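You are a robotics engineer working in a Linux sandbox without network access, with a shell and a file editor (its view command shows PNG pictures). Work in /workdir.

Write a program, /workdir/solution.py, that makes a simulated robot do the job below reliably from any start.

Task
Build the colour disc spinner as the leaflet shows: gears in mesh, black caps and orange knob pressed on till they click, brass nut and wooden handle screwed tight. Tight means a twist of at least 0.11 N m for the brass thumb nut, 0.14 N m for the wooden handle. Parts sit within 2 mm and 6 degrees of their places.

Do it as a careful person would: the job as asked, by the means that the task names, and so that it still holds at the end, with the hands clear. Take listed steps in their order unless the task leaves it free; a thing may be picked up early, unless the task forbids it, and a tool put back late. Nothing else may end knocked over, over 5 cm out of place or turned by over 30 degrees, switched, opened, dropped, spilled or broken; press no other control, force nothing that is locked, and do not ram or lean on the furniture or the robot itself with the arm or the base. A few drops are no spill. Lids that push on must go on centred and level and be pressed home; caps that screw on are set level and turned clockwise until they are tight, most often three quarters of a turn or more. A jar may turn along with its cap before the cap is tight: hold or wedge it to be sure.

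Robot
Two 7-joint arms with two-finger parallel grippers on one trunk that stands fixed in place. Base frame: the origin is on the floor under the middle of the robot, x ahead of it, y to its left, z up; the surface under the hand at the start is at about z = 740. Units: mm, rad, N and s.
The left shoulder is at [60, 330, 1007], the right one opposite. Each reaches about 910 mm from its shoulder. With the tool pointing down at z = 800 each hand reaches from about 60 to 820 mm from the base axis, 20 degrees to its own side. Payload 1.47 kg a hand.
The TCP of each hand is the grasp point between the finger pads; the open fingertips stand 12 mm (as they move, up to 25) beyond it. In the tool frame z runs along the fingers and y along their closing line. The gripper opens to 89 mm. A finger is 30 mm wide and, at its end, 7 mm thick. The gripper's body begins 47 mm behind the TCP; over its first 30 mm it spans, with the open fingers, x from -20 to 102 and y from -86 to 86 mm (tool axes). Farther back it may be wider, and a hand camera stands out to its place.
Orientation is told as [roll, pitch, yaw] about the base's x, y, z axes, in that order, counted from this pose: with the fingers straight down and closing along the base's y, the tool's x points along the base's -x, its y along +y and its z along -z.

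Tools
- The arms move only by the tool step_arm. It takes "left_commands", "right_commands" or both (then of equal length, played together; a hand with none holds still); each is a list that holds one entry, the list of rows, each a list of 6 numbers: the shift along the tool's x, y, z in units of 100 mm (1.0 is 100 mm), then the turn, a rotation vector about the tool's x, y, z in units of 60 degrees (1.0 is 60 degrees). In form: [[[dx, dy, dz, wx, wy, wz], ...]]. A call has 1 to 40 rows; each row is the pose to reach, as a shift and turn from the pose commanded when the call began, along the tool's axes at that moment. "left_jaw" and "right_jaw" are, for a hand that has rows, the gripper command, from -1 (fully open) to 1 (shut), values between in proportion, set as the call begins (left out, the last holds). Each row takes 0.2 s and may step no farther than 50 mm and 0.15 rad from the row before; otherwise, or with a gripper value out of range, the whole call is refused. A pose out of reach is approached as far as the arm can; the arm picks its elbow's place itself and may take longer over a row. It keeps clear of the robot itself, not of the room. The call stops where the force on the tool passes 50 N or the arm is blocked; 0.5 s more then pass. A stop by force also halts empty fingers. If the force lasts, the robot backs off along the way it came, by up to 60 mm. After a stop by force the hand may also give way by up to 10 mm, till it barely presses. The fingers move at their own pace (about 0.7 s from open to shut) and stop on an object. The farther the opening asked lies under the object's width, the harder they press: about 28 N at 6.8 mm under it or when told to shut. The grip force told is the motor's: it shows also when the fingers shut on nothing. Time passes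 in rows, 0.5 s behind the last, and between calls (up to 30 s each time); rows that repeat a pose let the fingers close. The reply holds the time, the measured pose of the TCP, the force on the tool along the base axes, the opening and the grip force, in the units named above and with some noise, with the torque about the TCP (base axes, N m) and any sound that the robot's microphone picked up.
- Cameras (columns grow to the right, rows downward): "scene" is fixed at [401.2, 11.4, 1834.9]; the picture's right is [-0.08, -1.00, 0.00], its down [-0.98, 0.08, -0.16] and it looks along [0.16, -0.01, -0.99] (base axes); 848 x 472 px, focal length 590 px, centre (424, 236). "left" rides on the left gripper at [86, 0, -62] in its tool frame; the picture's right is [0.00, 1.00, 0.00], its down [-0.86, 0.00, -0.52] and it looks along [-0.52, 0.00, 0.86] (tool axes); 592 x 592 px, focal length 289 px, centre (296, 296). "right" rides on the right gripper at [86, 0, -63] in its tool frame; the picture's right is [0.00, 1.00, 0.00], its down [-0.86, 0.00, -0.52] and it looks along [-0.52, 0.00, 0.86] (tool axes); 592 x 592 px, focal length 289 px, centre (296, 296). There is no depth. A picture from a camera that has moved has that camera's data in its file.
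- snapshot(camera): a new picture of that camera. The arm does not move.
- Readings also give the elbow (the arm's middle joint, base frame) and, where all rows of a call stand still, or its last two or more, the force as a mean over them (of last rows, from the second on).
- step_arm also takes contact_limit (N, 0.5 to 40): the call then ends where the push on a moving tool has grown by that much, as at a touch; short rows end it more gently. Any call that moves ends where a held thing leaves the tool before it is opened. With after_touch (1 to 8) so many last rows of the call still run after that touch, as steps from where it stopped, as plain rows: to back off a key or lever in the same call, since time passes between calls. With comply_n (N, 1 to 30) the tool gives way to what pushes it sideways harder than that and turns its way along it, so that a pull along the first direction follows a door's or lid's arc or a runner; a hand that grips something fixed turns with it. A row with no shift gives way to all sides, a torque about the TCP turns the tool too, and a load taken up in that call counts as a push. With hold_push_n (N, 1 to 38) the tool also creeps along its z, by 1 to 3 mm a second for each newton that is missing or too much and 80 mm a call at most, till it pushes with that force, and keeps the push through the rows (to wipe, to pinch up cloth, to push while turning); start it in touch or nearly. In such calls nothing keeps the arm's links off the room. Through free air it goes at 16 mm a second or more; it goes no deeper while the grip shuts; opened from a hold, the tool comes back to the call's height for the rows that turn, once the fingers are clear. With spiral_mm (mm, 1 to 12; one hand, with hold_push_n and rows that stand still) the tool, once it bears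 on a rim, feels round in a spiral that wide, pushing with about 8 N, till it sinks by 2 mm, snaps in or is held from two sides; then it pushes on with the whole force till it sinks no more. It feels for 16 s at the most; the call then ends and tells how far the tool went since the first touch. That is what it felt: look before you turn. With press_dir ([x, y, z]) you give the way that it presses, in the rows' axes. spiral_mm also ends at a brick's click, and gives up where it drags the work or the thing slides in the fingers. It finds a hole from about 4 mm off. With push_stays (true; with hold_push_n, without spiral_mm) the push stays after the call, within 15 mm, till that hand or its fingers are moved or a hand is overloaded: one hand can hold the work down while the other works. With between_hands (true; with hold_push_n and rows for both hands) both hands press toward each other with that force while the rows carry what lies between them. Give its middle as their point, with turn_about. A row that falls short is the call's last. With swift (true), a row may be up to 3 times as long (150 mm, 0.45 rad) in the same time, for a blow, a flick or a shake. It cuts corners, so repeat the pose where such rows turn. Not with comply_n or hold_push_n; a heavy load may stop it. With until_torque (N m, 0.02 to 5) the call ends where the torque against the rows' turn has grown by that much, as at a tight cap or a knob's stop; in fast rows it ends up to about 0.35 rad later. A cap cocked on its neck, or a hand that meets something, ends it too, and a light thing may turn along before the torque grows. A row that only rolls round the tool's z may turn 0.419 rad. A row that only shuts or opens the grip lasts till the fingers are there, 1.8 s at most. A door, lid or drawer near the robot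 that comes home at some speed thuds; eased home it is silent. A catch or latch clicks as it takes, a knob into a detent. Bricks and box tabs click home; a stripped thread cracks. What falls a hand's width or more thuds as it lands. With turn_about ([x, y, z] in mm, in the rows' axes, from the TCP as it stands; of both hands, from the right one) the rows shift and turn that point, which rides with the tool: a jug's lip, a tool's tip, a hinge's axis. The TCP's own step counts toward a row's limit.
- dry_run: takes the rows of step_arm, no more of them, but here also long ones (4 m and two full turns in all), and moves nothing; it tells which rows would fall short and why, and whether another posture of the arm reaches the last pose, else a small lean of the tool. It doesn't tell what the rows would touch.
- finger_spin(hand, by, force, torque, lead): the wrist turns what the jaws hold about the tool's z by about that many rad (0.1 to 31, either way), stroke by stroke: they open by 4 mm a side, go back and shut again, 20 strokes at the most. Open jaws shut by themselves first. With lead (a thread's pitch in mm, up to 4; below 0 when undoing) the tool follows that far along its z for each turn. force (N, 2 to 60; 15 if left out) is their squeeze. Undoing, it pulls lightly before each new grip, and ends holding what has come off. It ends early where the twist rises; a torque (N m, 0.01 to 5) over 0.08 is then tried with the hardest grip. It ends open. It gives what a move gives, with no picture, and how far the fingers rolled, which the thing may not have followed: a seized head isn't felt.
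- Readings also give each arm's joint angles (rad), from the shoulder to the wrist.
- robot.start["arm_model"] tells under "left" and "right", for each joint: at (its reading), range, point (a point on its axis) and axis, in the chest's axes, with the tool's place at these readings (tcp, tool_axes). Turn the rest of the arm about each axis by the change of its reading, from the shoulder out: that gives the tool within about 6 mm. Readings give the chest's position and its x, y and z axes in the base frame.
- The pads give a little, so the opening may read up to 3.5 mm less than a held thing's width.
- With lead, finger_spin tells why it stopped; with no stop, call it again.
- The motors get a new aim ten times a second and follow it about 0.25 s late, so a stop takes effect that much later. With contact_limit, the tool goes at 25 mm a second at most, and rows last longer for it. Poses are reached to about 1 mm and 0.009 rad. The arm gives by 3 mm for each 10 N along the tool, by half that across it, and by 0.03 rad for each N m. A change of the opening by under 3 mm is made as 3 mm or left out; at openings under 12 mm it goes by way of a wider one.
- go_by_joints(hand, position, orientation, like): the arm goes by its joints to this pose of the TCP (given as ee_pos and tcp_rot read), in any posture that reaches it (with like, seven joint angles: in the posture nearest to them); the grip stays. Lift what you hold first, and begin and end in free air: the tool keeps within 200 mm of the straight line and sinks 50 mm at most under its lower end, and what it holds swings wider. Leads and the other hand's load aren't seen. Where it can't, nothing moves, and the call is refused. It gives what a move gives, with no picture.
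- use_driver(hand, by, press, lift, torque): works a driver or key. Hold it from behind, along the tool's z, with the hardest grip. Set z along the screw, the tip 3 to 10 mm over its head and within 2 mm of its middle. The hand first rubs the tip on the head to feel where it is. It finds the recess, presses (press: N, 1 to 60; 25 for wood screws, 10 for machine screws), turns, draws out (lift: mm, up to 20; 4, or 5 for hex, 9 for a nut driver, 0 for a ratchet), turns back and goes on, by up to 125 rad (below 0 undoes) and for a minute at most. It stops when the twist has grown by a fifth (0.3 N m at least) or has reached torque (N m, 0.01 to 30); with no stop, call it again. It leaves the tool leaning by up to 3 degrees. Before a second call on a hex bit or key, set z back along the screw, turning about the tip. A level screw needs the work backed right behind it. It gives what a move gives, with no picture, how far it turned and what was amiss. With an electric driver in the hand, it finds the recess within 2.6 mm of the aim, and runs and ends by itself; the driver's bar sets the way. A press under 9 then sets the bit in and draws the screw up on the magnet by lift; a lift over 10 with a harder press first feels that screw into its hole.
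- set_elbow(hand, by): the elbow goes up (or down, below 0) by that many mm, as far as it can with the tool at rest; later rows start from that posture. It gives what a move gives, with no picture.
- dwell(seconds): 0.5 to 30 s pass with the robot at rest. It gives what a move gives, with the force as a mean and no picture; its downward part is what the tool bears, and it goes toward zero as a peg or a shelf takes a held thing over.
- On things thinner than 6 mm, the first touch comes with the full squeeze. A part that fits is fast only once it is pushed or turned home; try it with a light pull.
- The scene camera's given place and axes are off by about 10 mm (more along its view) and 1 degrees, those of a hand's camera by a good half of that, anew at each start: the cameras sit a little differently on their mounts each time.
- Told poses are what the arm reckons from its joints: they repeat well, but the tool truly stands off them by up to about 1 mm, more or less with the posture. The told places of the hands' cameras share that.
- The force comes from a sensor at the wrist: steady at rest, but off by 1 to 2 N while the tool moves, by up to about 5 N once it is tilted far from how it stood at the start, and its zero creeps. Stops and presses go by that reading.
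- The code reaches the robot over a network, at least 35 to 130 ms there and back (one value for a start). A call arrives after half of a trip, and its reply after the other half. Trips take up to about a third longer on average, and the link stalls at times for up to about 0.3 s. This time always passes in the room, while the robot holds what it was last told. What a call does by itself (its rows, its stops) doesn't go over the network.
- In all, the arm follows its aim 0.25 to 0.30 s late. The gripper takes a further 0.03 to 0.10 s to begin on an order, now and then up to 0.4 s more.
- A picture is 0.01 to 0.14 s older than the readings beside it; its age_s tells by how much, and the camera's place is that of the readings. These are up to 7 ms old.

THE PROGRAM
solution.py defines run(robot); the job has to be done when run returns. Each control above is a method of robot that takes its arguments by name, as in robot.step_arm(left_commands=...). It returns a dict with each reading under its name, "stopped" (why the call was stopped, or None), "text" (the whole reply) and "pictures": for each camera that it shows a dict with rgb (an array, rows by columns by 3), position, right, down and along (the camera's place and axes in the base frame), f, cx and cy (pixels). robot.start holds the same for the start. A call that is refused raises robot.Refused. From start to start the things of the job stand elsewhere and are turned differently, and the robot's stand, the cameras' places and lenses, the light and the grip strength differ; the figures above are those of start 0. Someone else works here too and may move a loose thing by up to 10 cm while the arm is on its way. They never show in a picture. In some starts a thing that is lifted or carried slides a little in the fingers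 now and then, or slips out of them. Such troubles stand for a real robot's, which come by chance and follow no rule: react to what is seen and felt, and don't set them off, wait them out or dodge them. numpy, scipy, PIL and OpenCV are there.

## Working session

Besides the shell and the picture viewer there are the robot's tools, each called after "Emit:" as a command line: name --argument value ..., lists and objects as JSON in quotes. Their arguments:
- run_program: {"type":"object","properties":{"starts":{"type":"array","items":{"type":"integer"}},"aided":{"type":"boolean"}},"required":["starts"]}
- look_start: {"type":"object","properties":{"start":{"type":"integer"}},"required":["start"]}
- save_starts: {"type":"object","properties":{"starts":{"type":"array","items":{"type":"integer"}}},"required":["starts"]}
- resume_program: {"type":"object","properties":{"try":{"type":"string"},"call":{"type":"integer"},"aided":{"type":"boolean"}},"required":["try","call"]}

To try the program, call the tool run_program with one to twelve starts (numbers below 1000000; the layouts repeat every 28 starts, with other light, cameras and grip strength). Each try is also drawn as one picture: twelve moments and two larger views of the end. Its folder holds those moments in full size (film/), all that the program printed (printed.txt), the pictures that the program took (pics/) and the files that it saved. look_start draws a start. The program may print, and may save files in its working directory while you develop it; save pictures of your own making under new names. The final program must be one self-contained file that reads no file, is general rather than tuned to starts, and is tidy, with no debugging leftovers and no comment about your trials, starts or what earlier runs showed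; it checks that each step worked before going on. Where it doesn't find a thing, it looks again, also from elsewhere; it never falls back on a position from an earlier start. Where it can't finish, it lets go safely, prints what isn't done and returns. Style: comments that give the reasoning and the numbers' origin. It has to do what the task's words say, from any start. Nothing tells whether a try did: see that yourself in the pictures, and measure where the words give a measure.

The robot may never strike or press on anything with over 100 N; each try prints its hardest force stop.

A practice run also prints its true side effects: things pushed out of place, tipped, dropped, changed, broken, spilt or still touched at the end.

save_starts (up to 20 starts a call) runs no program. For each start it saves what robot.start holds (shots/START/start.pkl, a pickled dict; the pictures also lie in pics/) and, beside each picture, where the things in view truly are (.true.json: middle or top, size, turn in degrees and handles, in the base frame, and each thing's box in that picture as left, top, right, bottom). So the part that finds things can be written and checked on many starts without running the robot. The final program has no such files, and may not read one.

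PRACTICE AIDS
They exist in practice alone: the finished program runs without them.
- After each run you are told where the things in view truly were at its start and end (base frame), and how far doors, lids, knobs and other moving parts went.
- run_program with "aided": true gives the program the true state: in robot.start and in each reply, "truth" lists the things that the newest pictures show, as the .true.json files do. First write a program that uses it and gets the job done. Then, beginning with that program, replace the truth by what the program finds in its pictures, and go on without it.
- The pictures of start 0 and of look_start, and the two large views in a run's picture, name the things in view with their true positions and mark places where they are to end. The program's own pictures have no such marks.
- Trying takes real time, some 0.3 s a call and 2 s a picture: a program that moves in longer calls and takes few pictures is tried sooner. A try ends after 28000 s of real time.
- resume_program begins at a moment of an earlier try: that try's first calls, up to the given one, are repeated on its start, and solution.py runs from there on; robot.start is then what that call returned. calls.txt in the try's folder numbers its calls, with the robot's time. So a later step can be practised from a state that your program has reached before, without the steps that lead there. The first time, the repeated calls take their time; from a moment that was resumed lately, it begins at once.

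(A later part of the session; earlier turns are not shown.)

View /workdir/tmp/s.png

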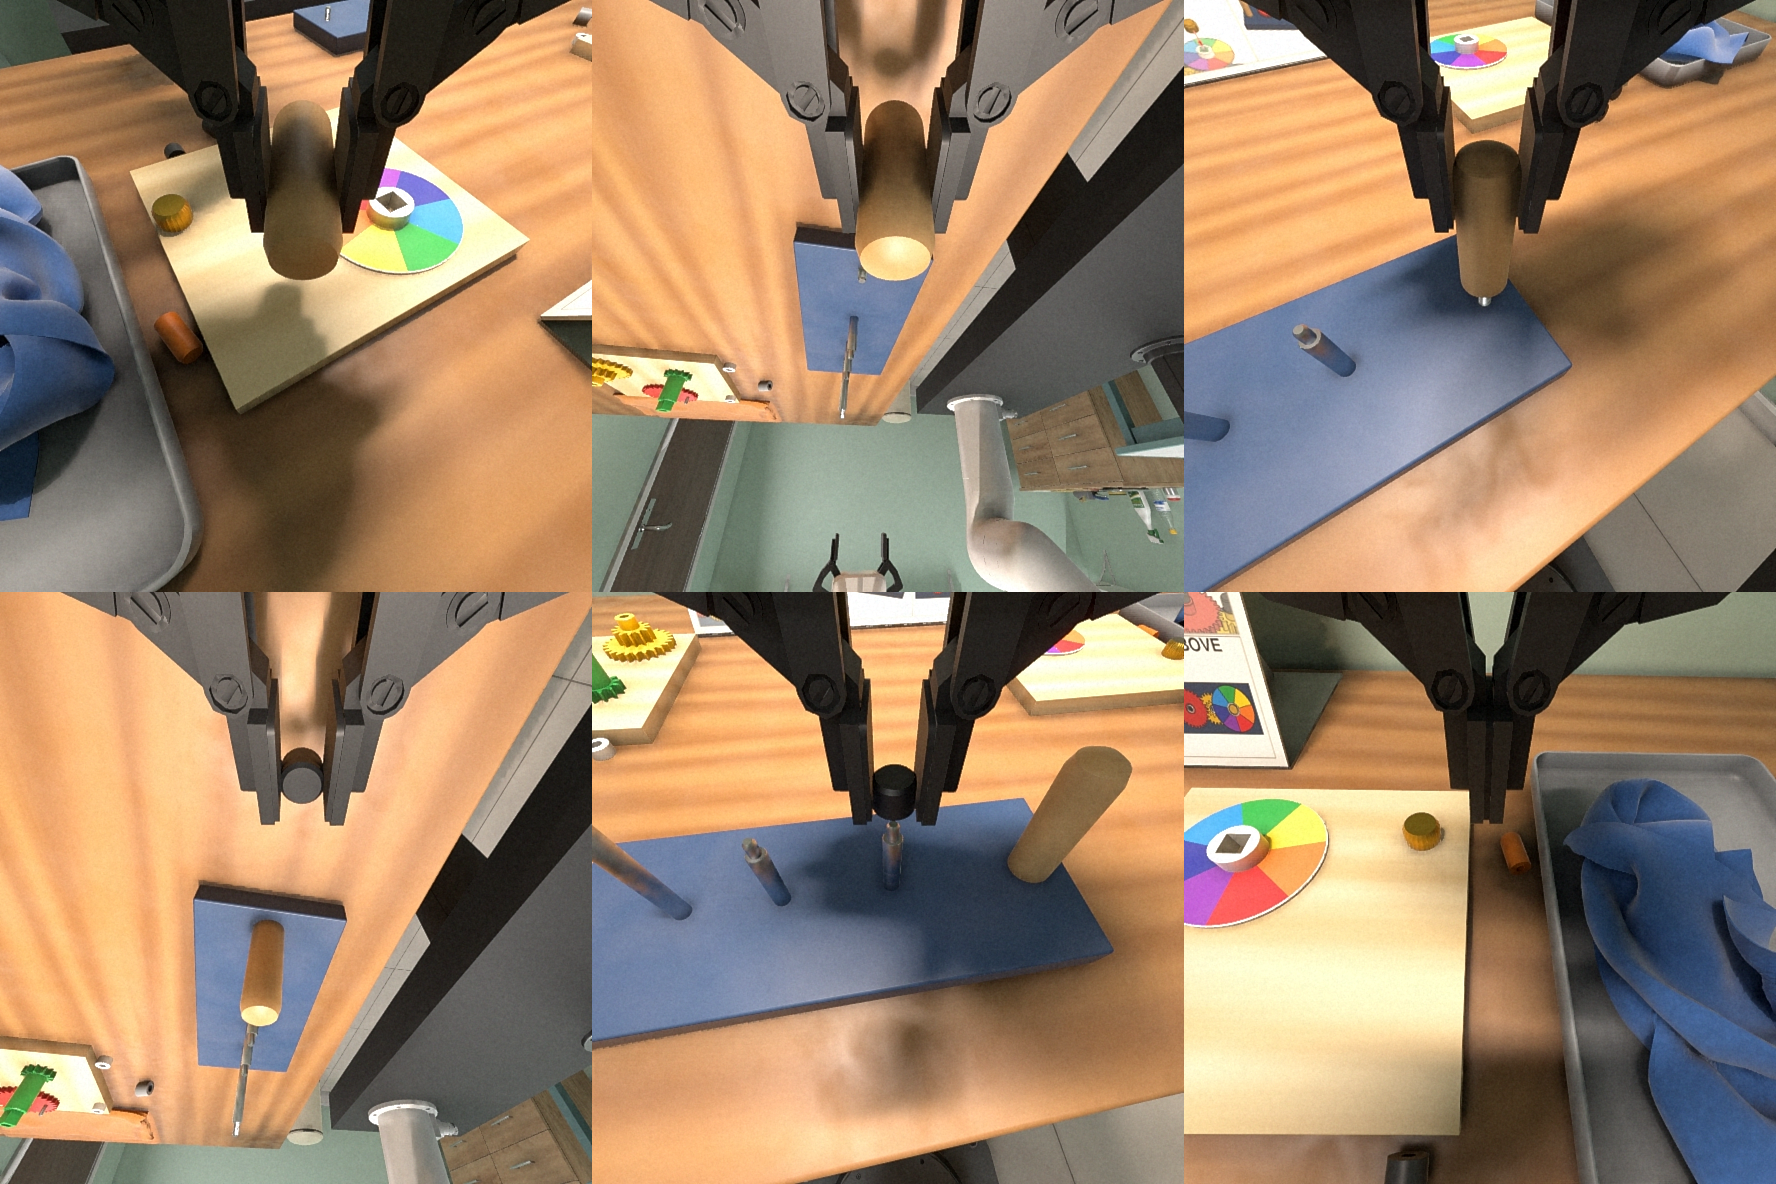

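```bash
cd /workdir; ls; ls src dev runs; wc -l src/*.py dev/*.py
```

```text
dev
pics
runs
shots
solution.py
src
start0
tmp
dev:
build.sh
data.py
full.py
lib0.py
sheet.py
x2.py
x_more.py
x_motion.py
x_vis.py
xb.sh

runs:
003_start0
004_start0
004_start1
005_start0
006_start0
006_start1
006_start10
006_start11
006_start2
006_start3
006_start4
006_start5
006_start6
006_start7
006_start8
006_start9
007_start12
007_start13
007_start14
007_start15
007_start16
007_start17
007_start18
007_start19
007_start20
007_start21
007_start22
007_start23
008_start24
008_start25
008_start26
008_start27
009_start0
010_start0
011_start0
012_start0
013_start0
014_start0
015_start0

src:
10_geometry.py
20_camera.py
30_shapes.py
35_kit.py
50_hand.py
  110 src/10_geometry.py
  216 src/20_camera.py
  135 src/30_shapes.py
   64 src/35_kit.py
  133 src/50_hand.py
   38 dev/data.py
  656 dev/full.py
   41 dev/lib0.py
   15 dev/sheet.py
   65 dev/x2.py
   13 dev/x_more.py
   86 dev/x_motion.py
   25 dev/x_vis.py
 1597 total
```

```bash
cd /workdir; cat src/10_geometry.py src/20_camera.py
```

```text
from functools import cached_property

import cv2
import numpy as np
from scipy import ndimage
from scipy.spatial.transform import Rotation

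# ---------------------------------------------------------------------------------------------
# Geometry. Lengths are in mm; angles are in rad unless a name or a comment says degrees.
# ---------------------------------------------------------------------------------------------

X, Y, UP = np.eye(3)
DEG = np.pi / 180
TABLE = 740.0


def vec(*numbers):
    return np.array(numbers, float)


def norm(v):
    return np.linalg.norm(v, axis=-1)


def unit(v):
    return v / np.maximum(norm(v), 1e-12)[..., None]


def flat(v):
    return v * vec(1, 1, 0)


def at_height(p, z):
    return vec(p[0], p[1], z)


def heading(angle):
    """The level unit vector(s) at this angle about the vertical."""
    return np.stack([np.cos(angle), np.sin(angle), np.zeros_like(angle)], -1)


def bearing(v):
    return np.arctan2(v[1], v[0])


def wrap(angle, period=2 * np.pi):
    return (angle + period / 2) % period - period / 2


def grid(spans, step):
    """All points of a grid that reaches spans = (x, y, z) to either side of zero."""
    ticks = [np.arange(-round(s / step), round(s / step) + 1) * step for s in spans]
    return np.stack(np.meshgrid(*ticks), -1).reshape(-1, 3)


def turn(rotation_vector):
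    return cv2.Rodrigues(np.asarray(rotation_vector, float))[0]


def turn_vector(R):
    return Rotation.from_matrix(R).as_rotvec()


def angle_between(a, b):
    return np.arccos(np.clip(unit(a) @ unit(b), -1, 1))


def swing(a, b):
    """The rotation vector of the shortest turn that takes direction a to direction b."""
    axis = np.cross(a, b)
    if norm(axis) < 1e-9:
        axis = np.cross(a, X if abs(a[0]) < 0.9 else Y)
    return unit(axis) * angle_between(a, b)


class Pose:
    """A frame: its origin p and its axes, the columns of R."""

    def __init__(self, p, R=np.eye(3)):
        self.p, self.R = np.array(p, float), np.array(R, float)

    def __matmul__(self, other):
        if isinstance(other, Pose):
            return Pose(self @ other.p, self.R @ other.R)
        return np.asarray(other, float) @ self.R.T + self.p

    def inverse(self):
        return Pose(-self.p @ self.R, self.R.T)

    def local(self, points):
        return (points - self.p) @ self.R

    def shifted(self, shift):
        return Pose(self.p + shift, self.R)

    def turned(self, rotation_vector, about=None):
        Q, about = turn(rotation_vector), self.p if about is None else about
        return Pose(about + Q @ (self.p - about), Q @ self.R)

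    @property
    def axis(self):
        return self.R[:, 2]

    @property
    def yaw(self):
        return bearing(self.R[:, 0])

    @property
    def tilt(self):
        return angle_between(self.axis, UP)


# ---------------------------------------------------------------------------------------------
# The gripper's shape and the hand cameras
# ---------------------------------------------------------------------------------------------

WIDE = 88.8                      # the full opening
DOWN = np.diag([-1.0, 1.0, -1.0])  # tool axes at roll = pitch = yaw = 0
LOOK = 31.05 * DEG               # the camera's line of sight leans this far toward the fingers
MOUNT = Pose([86, 0, -62.5], np.array([[0, -np.cos(LOOK), -np.sin(LOOK)], [1, 0, 0],
                                       [0, -np.sin(LOOK), np.cos(LOOK)]]))


def pad_end(gap):
    """How far the pads reach beyond the TCP. Each finger swings on 55 mm links, which gives the
    stated 12 mm (open) to 25 mm (nearly shut); the metal stands 0.8 mm beyond the pad."""
    return -30.67 + np.sqrt(55 ** 2 - (gap / 2 - 8.8) ** 2)


class Box:
    def __init__(self, low, high):
        self.low, self.high = np.minimum(low, high), np.maximum(low, high)

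    def hides(self, eye, points):
        ray = points - eye + 1e-9
        a, b = (self.low - eye) / ray, (self.high - eye) / ray
        return np.maximum(np.minimum(a, b).max(-1), 0) < np.minimum(np.maximum(a, b).min(-1), 1)

    def distance(self, points):
        """Distance to the box, below 0 inside it."""
        d = np.maximum(self.low - points, points - self.high)
        return norm(np.maximum(d, 0)) + np.minimum(d.max(-1), 0)


class Drum:
    """An upright cylinder of radius r from z0 to z1, with its axis at (x, 0)."""

    def __init__(self, r, z0, z1, x=0.0):
        self.r, self.z0, self.z1, self.x = r, z0, z1, x

    def hides(self, eye, points, skin=0.15):
        ray, e = points - eye + 1e-9, eye[:2] - (self.x, 0)
        a, b = (ray[:, :2] ** 2).sum(1), ray[:, :2] @ e
        root = np.sqrt(np.maximum(b * b - a * (e @ e - (self.r - skin) ** 2), 0))
        s, t = (self.z0 + skin - eye[2]) / ray[:, 2], (self.z1 - skin - eye[2]) / ray[:, 2]
        enter = np.maximum(np.maximum((-b - root) / a, np.minimum(s, t)), 0)
        return enter < np.minimum(np.minimum((-b + root) / a, np.maximum(s, t)), 1)

    def distance(self, points):
        d = np.stack([np.hypot(points[..., 0] - self.x, points[..., 1]) - self.r,
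                      np.maximum(self.z0 - points[..., 2], points[..., 2] - self.z1)], -1)
        return norm(np.maximum(d, 0)) + np.minimum(d.max(-1), 0)


def gripper_boxes(gap):
    """The gripper in its own frame: fingertip, finger and links of each side, then the body."""
    end, y = pad_end(gap) + 0.8, gap / 2
    boxes = []
    for s in (1, -1):
        boxes += [Box(vec(-16, s * y, end), vec(16, s * (y + 7.5), end - 16)),
                  Box(vec(-16, s * y, end - 16), vec(16, s * (y + 14), end - 36)),
                  Box(vec(-18, s * y, end - 36), vec(18, s * (y + 26), end - 56)),
                  Box(vec(-18, s * min(y, 10), end - 50), vec(18, s * (y + 42), -47))]
    return boxes + [Box(vec(-38, -50, -47), vec(38, 50, -160))]


class View:
    """One picture of a hand's camera, with the tool's pose and opening when it was taken."""

    def __init__(self, picture, tool, gap, mount):
        self.rgb = cv2.GaussianBlur(np.asarray(picture["rgb"], np.float32), (0, 0), 0.7)
        self.f, self.centre = picture["f"], vec(picture["cx"], picture["cy"]) - 0.5
        self.tool, self.gap, self.camera = tool, gap, tool @ mount

    def project(self, points):
        c = self.camera.local(points)
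        return c[..., :2] / np.maximum(c[..., 2:], 1.0) * self.f + self.centre

    def rays(self, pixels):
        d = (np.asarray(pixels, float) - self.centre) / self.f
        return np.concatenate([d, np.ones_like(d[..., :1])], -1) @ self.camera.R.T

    def ground(self, pixels, z):
        """Where the pixels' rays meet the level plane at height z."""
        ray = self.rays(pixels)
        return self.camera.p + ray * ((z - self.camera.p[2]) / np.minimum(ray[..., 2:], -1e-3))

    def sample(self, pixels, image=None):
        image = self.rgb if image is None else image
        spots = np.asarray(pixels, np.float32).reshape(-1, 2)
        count = len(spots)
        spots = np.resize(spots, (count // 512 + 1, 512, 2))    # remap wants them as a picture
        out = cv2.remap(image, spots, None, cv2.INTER_LINEAR, borderMode=cv2.BORDER_REPLICATE)
        return out.reshape((-1,) + image.shape[2:])[:count].reshape(pixels.shape[:-1]
                                                                    + image.shape[2:])

    def sees(self, points, margin=0.8):
        """Which points are in the picture and not behind the gripper."""
        ok = (np.abs(self.project(points) - self.centre) < self.centre - 4).all(-1)
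        eye, local = self.tool.local(self.camera.p), self.tool.local(points)
        for box in gripper_boxes(self.gap):
            ok &= ~Box(box.low - margin, box.high + margin).hides(eye, local)
        return ok

    def across(self, points, tangents):
        """The pixels of edge points, the edges' normals in the picture, and how many pixels the
        points go along these normals per mm of shift in the room."""
        pixels = self.project(points)
        along = self.project(points + 0.01 * tangents) - pixels
        normals = unit(along[:, ::-1] * (1, -1))
        c = self.camera.local(points)
        slope = np.c_[normals, -(normals * c[:, :2]).sum(1) / c[:, 2]] * self.f / c[:, 2:]
        return pixels, normals, slope @ self.camera.R.T

    def find_edges(self, pixels, normals, reach, brighter=False):
        """Looks along the normals for the colour step nearest to each pixel, up to reach pixels
        off. Gives its offset and its steepness (grey levels a pixel; 0 where there is none).
        With brighter, only steps from dark to bright count."""
        s = np.arange(-np.ceil(reach) - 1.5, np.ceil(reach) + 1.6, 0.5)
        line = self.sample(pixels[:, None] + normals[:, None] * s[:, None])
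        step, s = line[:, 2:] - line[:, :-2], s[1:-1]
        slope = np.maximum(step.mean(-1), 0) if brighter else norm(step) / np.sqrt(3)
        middle = slope[:, 2:-2]
        peak = (middle >= slope[:, 1:-3]) & (middle >= slope[:, 3:-1])
        worth = peak * np.sqrt(middle) * np.exp(-0.5 * (s[2:-2] / reach) ** 2)
        rows, k = np.arange(len(pixels)), worth.argmax(1) + 2
        top = slope[rows, k]
        around = np.maximum(slope[rows[:, None], k[:, None] + np.arange(-2, 3)]
                            - 0.6 * top[:, None], 1e-6)
        offset = s[k] + around @ np.arange(-1, 1.1, 0.5) / around.sum(1)
        return offset, top * (worth.max(1) > 0)

    @cached_property
    def edge_maps(self):
        return edge_maps(self.rgb)


def clearness(slope):
    """0 for the steepness of a picture's grain (under 1.5 grey levels a pixel), 1 for an edge."""
    return np.clip((slope - 1.5) / 5, 0, 1)


def edge_maps(image):
    """For each pixel and each of 8 directions: whether an edge with that normal runs within
    about 1.5 pixels. Clutter, which has edges of all directions, counts for little."""
    gx, gy = (cv2.Sobel(image, cv2.CV_32F, *d, scale=1 / 8).reshape(*image.shape[:2], -1)
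              for d in ((1, 0), (0, 1)))
    a, b = (gx * gx - gy * gy).mean(2), 2 * (gx * gy).mean(2)
    power, square = np.hypot(a, b) + 1e-6, np.ones((3, 3), np.uint8)
    ridge = clearness(np.sqrt(power)) * (power > 0.6 * cv2.dilate(power, square))
    maps = [ridge * np.maximum((a * float(np.cos(t)) + b * float(np.sin(t))) / power, 0) ** 2
            for t in np.arange(8) * np.pi / 4]
    maps = np.stack([cv2.GaussianBlur(cv2.dilate(m, square), (0, 0), 0.8) for m in maps], -1)
    return (maps - 0.7 * maps.mean(-1, keepdims=True)).astype(np.float16)


def finger_edges(gap):
    """Straight edges of the dark fingers that stand against the room in the hand's own picture,
    in the tool frame: points, tangents and the directions away from the finger."""
    end, y = pad_end(gap), gap / 2
    lines = [((-14.92, y, end - 30), (-14.92, y, end - 7), (-1, -1, 0), 24),    # pad, far side
             ((-8, y, end - 0.05), (8, y, end - 0.05), (0, -1, 1), 16),         # pad, end
             ((14, y + 3, end + 0.51), (14, y + 5.3, end + 0.51), (1, 0, 1), 6),   # metal, end
             ((16, y + 6.61, end - 13), (16, y + 6.61, end - 6), (1, 1, 0), 10)]   # metal, outside
    if gap < 50:                 # the camera then looks at the finger's outer face instead
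        lines.pop()
    rows = [np.r_[np.add(a, np.subtract(b, a) * t), unit(np.subtract(b, a)), out]
            for a, b, out, count in lines for t in np.linspace(0, 1, count)]
    both = np.r_[rows, rows * np.tile([1, -1, 1], 3)]
    return both[:, :3], both[:, 3:6], both[:, 6:]


def calibrate(shots):
    """Finds where a hand's camera really sits from its pictures of its own fingers. The told
    mount can be off by over 10 mm. Errors that remain vanish at the fingertips, where it counts.
    shots: (picture, opening) pairs; those of one opening are averaged to even out the room."""
    views = []
    for gap in {round(g) for _, g in shots}:
        same = [(p, g) for p, g in shots if round(g) == gap]
        picture = dict(same[0][0], rgb=np.mean([p["rgb"] for p, _ in same], 0))
        views.append(View(picture, Pose([0, 0, 0]), np.mean([g for _, g in same]), MOUNT))

    def outward(view):
        points, tangents, out = finger_edges(view.gap)
        pixels, normals, slope = view.across(points, tangents)
        sign = np.sign((slope * out).sum(1))[:, None]
        return points, pixels, normals * sign, slope * sign

    best = np.zeros(3)
    for span, step in ((24, 1.5), (1.5, 0.5)):        # coarse to fine over the camera's place
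        shifts = best + grid([span] * 3, step)
        score = 0
        for view in views:
            points, _, normals, _ = outward(view)
            points, normals = points[::3], normals[::3] * step * 1.3
            grey = cv2.GaussianBlur(np.log(view.rgb.mean(2) + 20), (0, 0), step)
            pixels = view.project(points - shifts[:, None])
            rise = view.sample(pixels + normals, grey) - view.sample(pixels - normals, grey)
            score = score + np.minimum(rise, 0.5).sum(1)
        best = shifts[np.argmax(score)]
    # Unknowns: shift, turn, and how far blur makes the bright side creep over an edge (pixels).
    mount, x = MOUNT.shifted(best), np.zeros(7)
    stiffness = np.diag(1 / vec(10, 10, 10, 0.006, 0.006, 0.006, 0.2) ** 2)
    for reach in (3, 2, 2, 1.5, 1.5):
        H, g = stiffness.copy(), -stiffness @ x
        for view in views:
            view.camera = mount
            points, pixels, normals, slope = outward(view)
            offset, strength = view.find_edges(pixels, normals, reach, brighter=True)
            offset -= x[6]
            J = np.c_[-slope, -np.cross(points - mount.p, slope), np.ones(len(points))]
            w = (strength > 3) / (0.4 ** 2 + (offset / reach * 1.5) ** 2)
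            H, g = H + J.T @ (J * w[:, None]), g + J.T @ (w * offset)
        d = np.linalg.solve(H, g)
        mount, x = mount.shifted(d[:3]).turned(d[3:6]), x + d
    return mount
```

```bash
cd /workdir; cat src/30_shapes.py src/35_kit.py src/50_hand.py
```

```text
# ---------------------------------------------------------------------------------------------
# The kit's shapes, and fitting their edges to pictures
# ---------------------------------------------------------------------------------------------

def circle(r, z, x=0.0, spacing=1.6):
    """Points and tangents (rows of 6) along a level circle."""
    a = np.linspace(0, 2 * np.pi, int(np.clip(2 * np.pi * r / spacing, 20, 120)), endpoint=False)
    return np.c_[r * heading(a) + vec(x, 0, z), heading(a + np.pi / 2)]


def line(a, b, spacing=1.6):
    """Points and tangents along a straight edge, short of its corners."""
    a, b = np.array(a, float), np.array(b, float)
    count = max(1, int(norm(b - a) / spacing))
    t = (np.arange(count)[:, None] + 1) / (count + 1)
    return np.c_[a + (b - a) * t, np.tile(unit(b - a), (count, 1))]


def rectangle(x, y, z, spacing=1.6):
    corners = [(x, y, z), (-x, y, z), (-x, -y, z), (x, -y, z)]
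    return np.vstack([line(corners[i - 1], corners[i], spacing) for i in range(4)])


def teeth(count, z, flank, phase=0.0):
    """The outline of a gear's face. flank: (radius, half width) from a tooth's root to its tip;
    one tooth points along x (plus phase)."""
    root, half = flank[0]
    one = [line((r0, s * w0, z), (r1, s * w1, z), 1.3)
           for (r0, w0), (r1, w1) in zip(flank, flank[1:]) for s in (1, -1)]
    a = np.pi / count
    one.append(np.r_[np.hypot(root, half) * heading(a) + z * UP, heading(a + np.pi / 2)][None])
    one = np.vstack(one).reshape(-1, 2, 3)
    return np.vstack([(one @ turn(UP * (phase + 2 * a * k)).T).reshape(-1, 6)
                      for k in range(count)])


class Shape:
    """A rigid part in its own frame: z up as it sits in the spinner, the origin in the middle of
    its underside. drums give outlines that depend on the line of sight; blocks only hide."""

    def __init__(self, drums, creases, blocks=()):
        self.drums, self.creases, self.solids = drums, np.vstack(creases), [*drums, *blocks]

    def edges(self, pose, view, others=()):
        """The edge points and tangents, in the room, that this view shows. others: (shape, pose)
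        of things that may stand in front."""
        eye = pose.local(view.camera.p)
        rows = [self.creases]
        for d in self.drums:
            away = np.hypot(eye[0] - d.x, eye[1])
            if away > d.r:
                for s in (1, -1):
                    a = np.arctan2(eye[1], eye[0] - d.x) + s * np.arccos(d.r / away)
                    foot = d.r * heading(a) + vec(d.x, 0, 0)
                    rows.append(line(foot + d.z0 * UP, foot + d.z1 * UP,
                                     1.6 * norm(eye) / max(away, 0.2 * norm(eye))))
        rows = np.vstack(rows)
        rows = rows[~self.hides(eye, rows[:, :3])]
        points, tangents = pose @ rows[:, :3], rows[:, 3:] @ pose.R.T
        ok = view.sees(points)
        for shape, place in others:
            ok &= ~shape.hides(place.local(view.camera.p), place.local(points))
        return points[ok], tangents[ok]

    def hides(self, eye, points):
        return np.any([solid.hides(eye, points) for solid in self.solids], 0)

    def distance(self, points):
        return np.min([solid.distance(points) for solid in self.solids], 0)


class Fit:
    """A fitted pose; score is the share of the shape's edges that the pictures bear out."""

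    def __init__(self, pose, score, count):
        self.pose, self.score, self.count = pose, score, count


def fit(shape, pose, views, spread, reaches=(3, 2, 1.5, 1), slack=0.5, others=(), frame=np.eye(3),
        pivot=vec(0, 0, 0)):
    """Moves a shape till its edges lie on those in the pictures (robust Gauss-Newton).
    spread: how far the pose may be off, as 3 shifts and 3 turns about the shape's point pivot,
    along the axes of frame. slack: by how many pixels each picture may be off as a whole."""
    stiffness = 1 / np.r_[spread, np.full(2 * len(views), slack)] ** 2
    x = np.zeros(len(stiffness))
    for reach in (*reaches, None):
        rows, offsets, strengths = [], [], []
        for i, view in enumerate(views):
            points, tangents = shape.edges(pose, view, others)
            if len(points) < 5:
                continue
            pixels, normals, slope = view.across(points, tangents)
            offset, strength = view.find_edges(pixels + x[6 + 2 * i:8 + 2 * i], normals, reach or 1.5)
            J = np.zeros((len(points), len(x)))
            J[:, :6] = np.c_[slope @ frame, np.cross(points - pose @ pivot, slope) @ frame]
            J[:, 6 + 2 * i:8 + 2 * i] = normals
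            rows.append(J), offsets.append(offset), strengths.append(strength)
        if not rows:
            return Fit(pose, 0.0, 0)
        J, offset = np.vstack(rows), np.concatenate(offsets)
        clear = clearness(np.concatenate(strengths))
        if reach is None:
            return Fit(pose, float(np.mean(clear * np.exp(-(offset / 0.9) ** 2))), len(offset))
        d = np.zeros(len(x))
        for scale in (reach, reach / 2, reach / 3):
            # Neighbouring points err alike, so each counts as if it were good to a pixel only.
            w = clear / (1 + ((offset - J @ d) / scale) ** 2) ** 2
            d = np.linalg.solve(J.T @ (J * w[:, None]) + np.diag(stiffness),
                                J.T @ (w * offset) - stiffness * x)
        x += d
        pose = pose.turned(frame @ d[3:6], pose @ pivot).shifted(frame @ d[:3])


def search(shape, starts, shifts, views, keep=3, others=()):
    """Tries each start pose at each shift against the pictures' edge maps. Gives the keep best
    poses (one for each start at most), for fit to go on from."""
    found = []
    for pose in starts:
        total, count = np.zeros(len(shifts)), 0
        for view in views:
            points, tangents = shape.edges(pose, view, others)
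            stride = len(points) // 90 + 1
            points, tangents = points[::stride], tangents[::stride]
            if len(points) < 5:
                continue
            normals = view.across(points, tangents)[1]
            channel = np.rint(np.arctan2(normals[:, 1], normals[:, 0]) * 8 / np.pi).astype(int) % 8
            pixels = np.rint(view.project(points + shifts[:, None])).astype(int)
            pixels = np.clip(pixels, 0, len(view.rgb) - 1)
            total += view.edge_maps[pixels[..., 1], pixels[..., 0], channel].sum(1, dtype=float)
            count += len(points)
        found.append((total.max() / (count + 10), pose.shifted(shifts[total.argmax()])))
    return [pose for _, pose in sorted(found, key=lambda f: -f[0])[:keep]]


class Kind:
    """A kind of part. Sizes were measured in close pictures; radii are as they appear there,
    about 0.15 mm under the true ones."""

    def __init__(self, name, shape, height, grip_width, grip_length, period=0.0, bore=0.0):
        self.name, self.shape, self.height = name, shape, height
        self.grip_width, self.grip_length = grip_width, grip_length   # its round top, for the pads
        self.period = period          # the turn after which it looks the same; 0 if it is round
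        self.bore = bore              # radius of a hole that is open at the underside alone
        self.middle = UP * height / 2


def tube(name, height):
    creases = [circle(r, z) for r in (9.87, 5.0) for z in (0, height)]
    return Kind(name, Shape([Drum(9.87, 0, height)], creases), height, 20, height)


def plug(name, r, height, bevel, bore):
    """A round part with a blind hole below and a bevelled top."""
    creases = [circle(r, 0), circle(bore, 0), circle(r - bevel, height), circle(r, height - bevel)]
    shape = Shape([Drum(r, 0, height - bevel)], creases, [Drum(r - bevel, 1, height)])
    return Kind(name, shape, height, round(2 * r), height, bore=bore)


# The gears have module 3: a tooth's flank runs from 3.75 mm inside the pitch circle (1.5 mm of
# radius a tooth) to 2.5 mm outside it. The 12-tooth wheels have a gap on their x axis.
SMALL_FLANK = [(14.15, 1.9), (18, 1.9), (20.5, 0.7)]
CRANK = 34.0                     # the crank pin stands this far out on the red gear's x axis
WHITE, GREY = tube("short white spacer", 10), tube("tall grey spacer", 20)
CAP = plug("black cap", 8.8, 14, 1.5, 3.05)
KNOB = plug("orange knob", 7.85, 30, 1.8, 3.1)
NUT = plug("brass nut", 12.8, 15, 2.0, 3.0)
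HANDLE = plug("wooden handle", 12.86, 75, 5.8, 4.05)
YELLOW = Kind("yellow double gear", Shape(
    [Drum(9.85, 20, 30)],
    [circle(9.85, 30), circle(4.95, 30), teeth(24, 8, [(32.2, 2.75), (36, 1.87), (38.5, 0.8)]),
     teeth(12, 20, SMALL_FLANK, np.pi / 12)],
    [Drum(36, 0, 8), Drum(18, 8, 20)]), 30, 20, 10, np.pi / 6)
RED = Kind("red crank gear", Shape(
    [Drum(11.85, 8, 20), Drum(2.9, 8, 21, CRANK)],
    [circle(11.85, 20), circle(4.95, 20), teeth(30, 8, [(41.2, 2.65), (45, 1.8), (47.5, 0.7)])],
    [Drum(45, 0, 8)]), 20, 24, 12, 2 * np.pi)
GREEN = Kind("green pinion", Shape(
    [Drum(12.8, 8, 47.5)],
    [circle(12.8, 47.5), circle(5.1, 62), rectangle(7.87, 7.87, 62), circle(5.1, 0),
     teeth(12, 8, SMALL_FLANK, np.pi / 12), teeth(12, 0, SMALL_FLANK, np.pi / 12)],
    [Drum(17, 0, 8), Box(vec(-7.7, -7.7, 40), vec(7.7, 7.7, 61.8))]), 62, 16, 14, np.pi / 2)
DISC = Kind("rainbow disc", Shape(
    [Drum(16, 3, 13.6)], [circle(16, 13.6), circle(53.9, 3), rectangle(8.27, 8.27, 13.6)],
    [Drum(55, 0, 3)]), 14, 32, 11, np.pi / 2)

# The base's x runs from the stud to the long axle. Heights are over its underside.
PLATE = 22.0
STUD, AXLE1, AXLE2, AXLE3 = -122.0, -35.0, 28.0, 82.0
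SHOULDER = {AXLE1: 63.0, AXLE2: 63.0, AXLE3: 95.0}      # where 10 mm of steel narrows to 6 mm
TOP = {STUD: 35.0, AXLE1: 72.5, AXLE2: 72.5, AXLE3: 106.0}
BASE = Kind("base", Shape(
    [Drum(3.87, PLATE, TOP[STUD] - 1, STUD)]
    + [Drum(4.85, PLATE, z, x) for x, z in SHOULDER.items()]
    + [Drum(2.82, z, TOP[x] - 1.5, x) for x, z in SHOULDER.items()],
    [rectangle(144.3, 59.4, PLATE, 5)] + [circle(4.85, z, x) for x, z in SHOULDER.items()],
    [Box(vec(-143, -58, 0), vec(143, 58, PLATE - 0.5))]), 106, 73, 30, 2 * np.pi)


# ---------------------------------------------------------------------------------------------
# Moving a hand
# ---------------------------------------------------------------------------------------------

class Trouble(Exception):
    """A step did not work out; the message says what was seen or felt."""


def attitude(yaw, lean=0.0):
    """Tool axes with the fingers down. At yaw 0 the camera is on the robot's side of the hand;
    lean swings the fingers toward the heading yaw, which lowers the camera (below 0: raises it)."""
    return turn(UP * yaw) @ turn(-Y * lean) @ DOWN


def swing_and_yaw(R):
    """Splits tool axes into a yaw and, after it, the shortest swing away from straight down."""
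    lean = swing(-UP, R[:, 2])
    return lean, bearing((turn(-lean) @ R @ DOWN)[:, 0])


class Link:
    """The robot, and its newest readings."""

    def __init__(self, robot):
        self.robot, self.readings = robot, robot.start

    def call(self, name, **arguments):
        try:
            reply = getattr(self.robot, name)(**arguments)
        except self.robot.Refused as refusal:
            raise Trouble(f"{name} was refused: {refusal}") from refusal
        if "left_ee_pos" in reply:
            self.readings = reply
        return reply


class Hand:
    def __init__(self, link, name):
        self.link, self.name, self.side = link, name, 1 if name == "left" else -1
        self.shoulder = vec(60, 330 * self.side, 1007)
        self.mount = MOUNT
        # Rows count from the commanded pose, and the arm settles some 0.3 mm off that, anew at
        # each move. So the commanded pose is tracked (aim), and readings only nudge it.
        self.aim, self.doubt = self.pose, 1.0

    def reading(self, key):
        return np.array(self.link.readings[f"{self.name}_{key}"], float)

    @property
    def pose(self):
        return Pose(self.reading("ee_pos"),
                    Rotation.from_euler("xyz", self.reading("tcp_rot")).as_matrix() @ DOWN)

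    @property
    def gap(self):
        return float(self.reading("finger_gap"))

    @property
    def force(self):
        return self.reading("contact_force")

    def rows(self, poses):
        R = self.aim.R
        return {f"{self.name}_commands": [[
            np.r_[self.aim.local(q.p) / 100, turn_vector(R.T @ q.R) / (60 * DEG)].tolist()
            for q in poses]]}

    def play(self, poses, gap=None, **options):
        """One step_arm call through these poses. Gives why it was stopped, or None."""
        if gap is not None:
            options[f"{self.name}_jaw"] = float(np.clip(1 - 2 * gap / WIDE, -1, 1))
        stopped = self.link.call("step_arm", **self.rows(poses), **options)["stopped"]
        goal, reached = poses[-1], self.pose
        off, askew = reached.p - goal.p, turn_vector(reached.R @ goal.R.T)
        if stopped or "hold_push_n" in options:
            self.aim, self.doubt = reached, 1.0
        elif "out of reach" in self.link.readings["text"] and (norm(off) > 2 or norm(askew) > DEG):
            self.aim, self.doubt, stopped = reached, 1.0, "out of reach"
        elif norm(goal.p - self.aim.p) > 1:
            self.doubt += (norm(goal.p - self.aim.p) / 150) ** 2 + 0.02
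            gain = self.doubt / (self.doubt + 1)
            self.aim, self.doubt = goal.shifted(gain * off).turned(gain * askew), gain
        else:
            self.aim = goal
        return stopped

    def azimuth(self, p):
        return bearing(p - self.shoulder)

    def path(self, start, goal, step=48.0, wrist=None):
        """Poses on the straight line. The last joint can't pass the yaw at which the camera faces
        the shoulder, so given that joint's angle at the start (wrist), the yaw goes the way round
        that stays within its range; otherwise it goes the shorter way."""
        (lean0, yaw0), (lean1, yaw1) = swing_and_yaw(start.R), swing_and_yaw(goal.R)
        if wrist is None:
            yaw1 = yaw0 + wrap(yaw1 - yaw0)
        else:
            near = self.azimuth(start.p) + np.pi + self.side * wrist
            middle = self.azimuth(goal.p) + np.pi
            yaw0, yaw1 = near + wrap(yaw0 - near), middle + wrap(yaw1 - middle)
        count = int(np.ceil(max(norm(goal.p - start.p) / step, 1,
                                np.hypot(yaw1 - yaw0, norm(lean1 - lean0)) / 0.1,)))
        return [Pose(start.p + (goal.p - start.p) * t,
                     turn(lean0 + (lean1 - lean0) * t) @ attitude(yaw0 + (yaw1 - yaw0) * t))
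                for t in np.arange(1, count + 1) / count]

    def follow(self, poses, gap=None, **options):
        """Plays a path of any length, in calls that each turn by less than half a turn."""
        while poses:
            count = 1
            while (count < min(len(poses), 40)
                   and norm(turn_vector(self.aim.R.T @ poses[count].R)) < 2.6):
                count += 1
            stopped = self.play(poses[:count], gap, **options)
            if stopped:
                return stopped
            poses = poses[count:]
        return None

    def move(self, goal, gap=None, step=48.0, **options):
        return self.follow(self.path(self.aim, goal, step), gap, **options)

    def shift(self, by, gap=None, step=48.0, **options):
        return self.move(self.aim.shifted(by), gap, step, **options)

    def set_gap(self, gap):
        self.play([self.aim], gap)

    def look(self):
        picture = self.link.call("snapshot", camera=self.name)["pictures"][self.name]
        return View(picture, self.pose, self.gap, self.mount)
```

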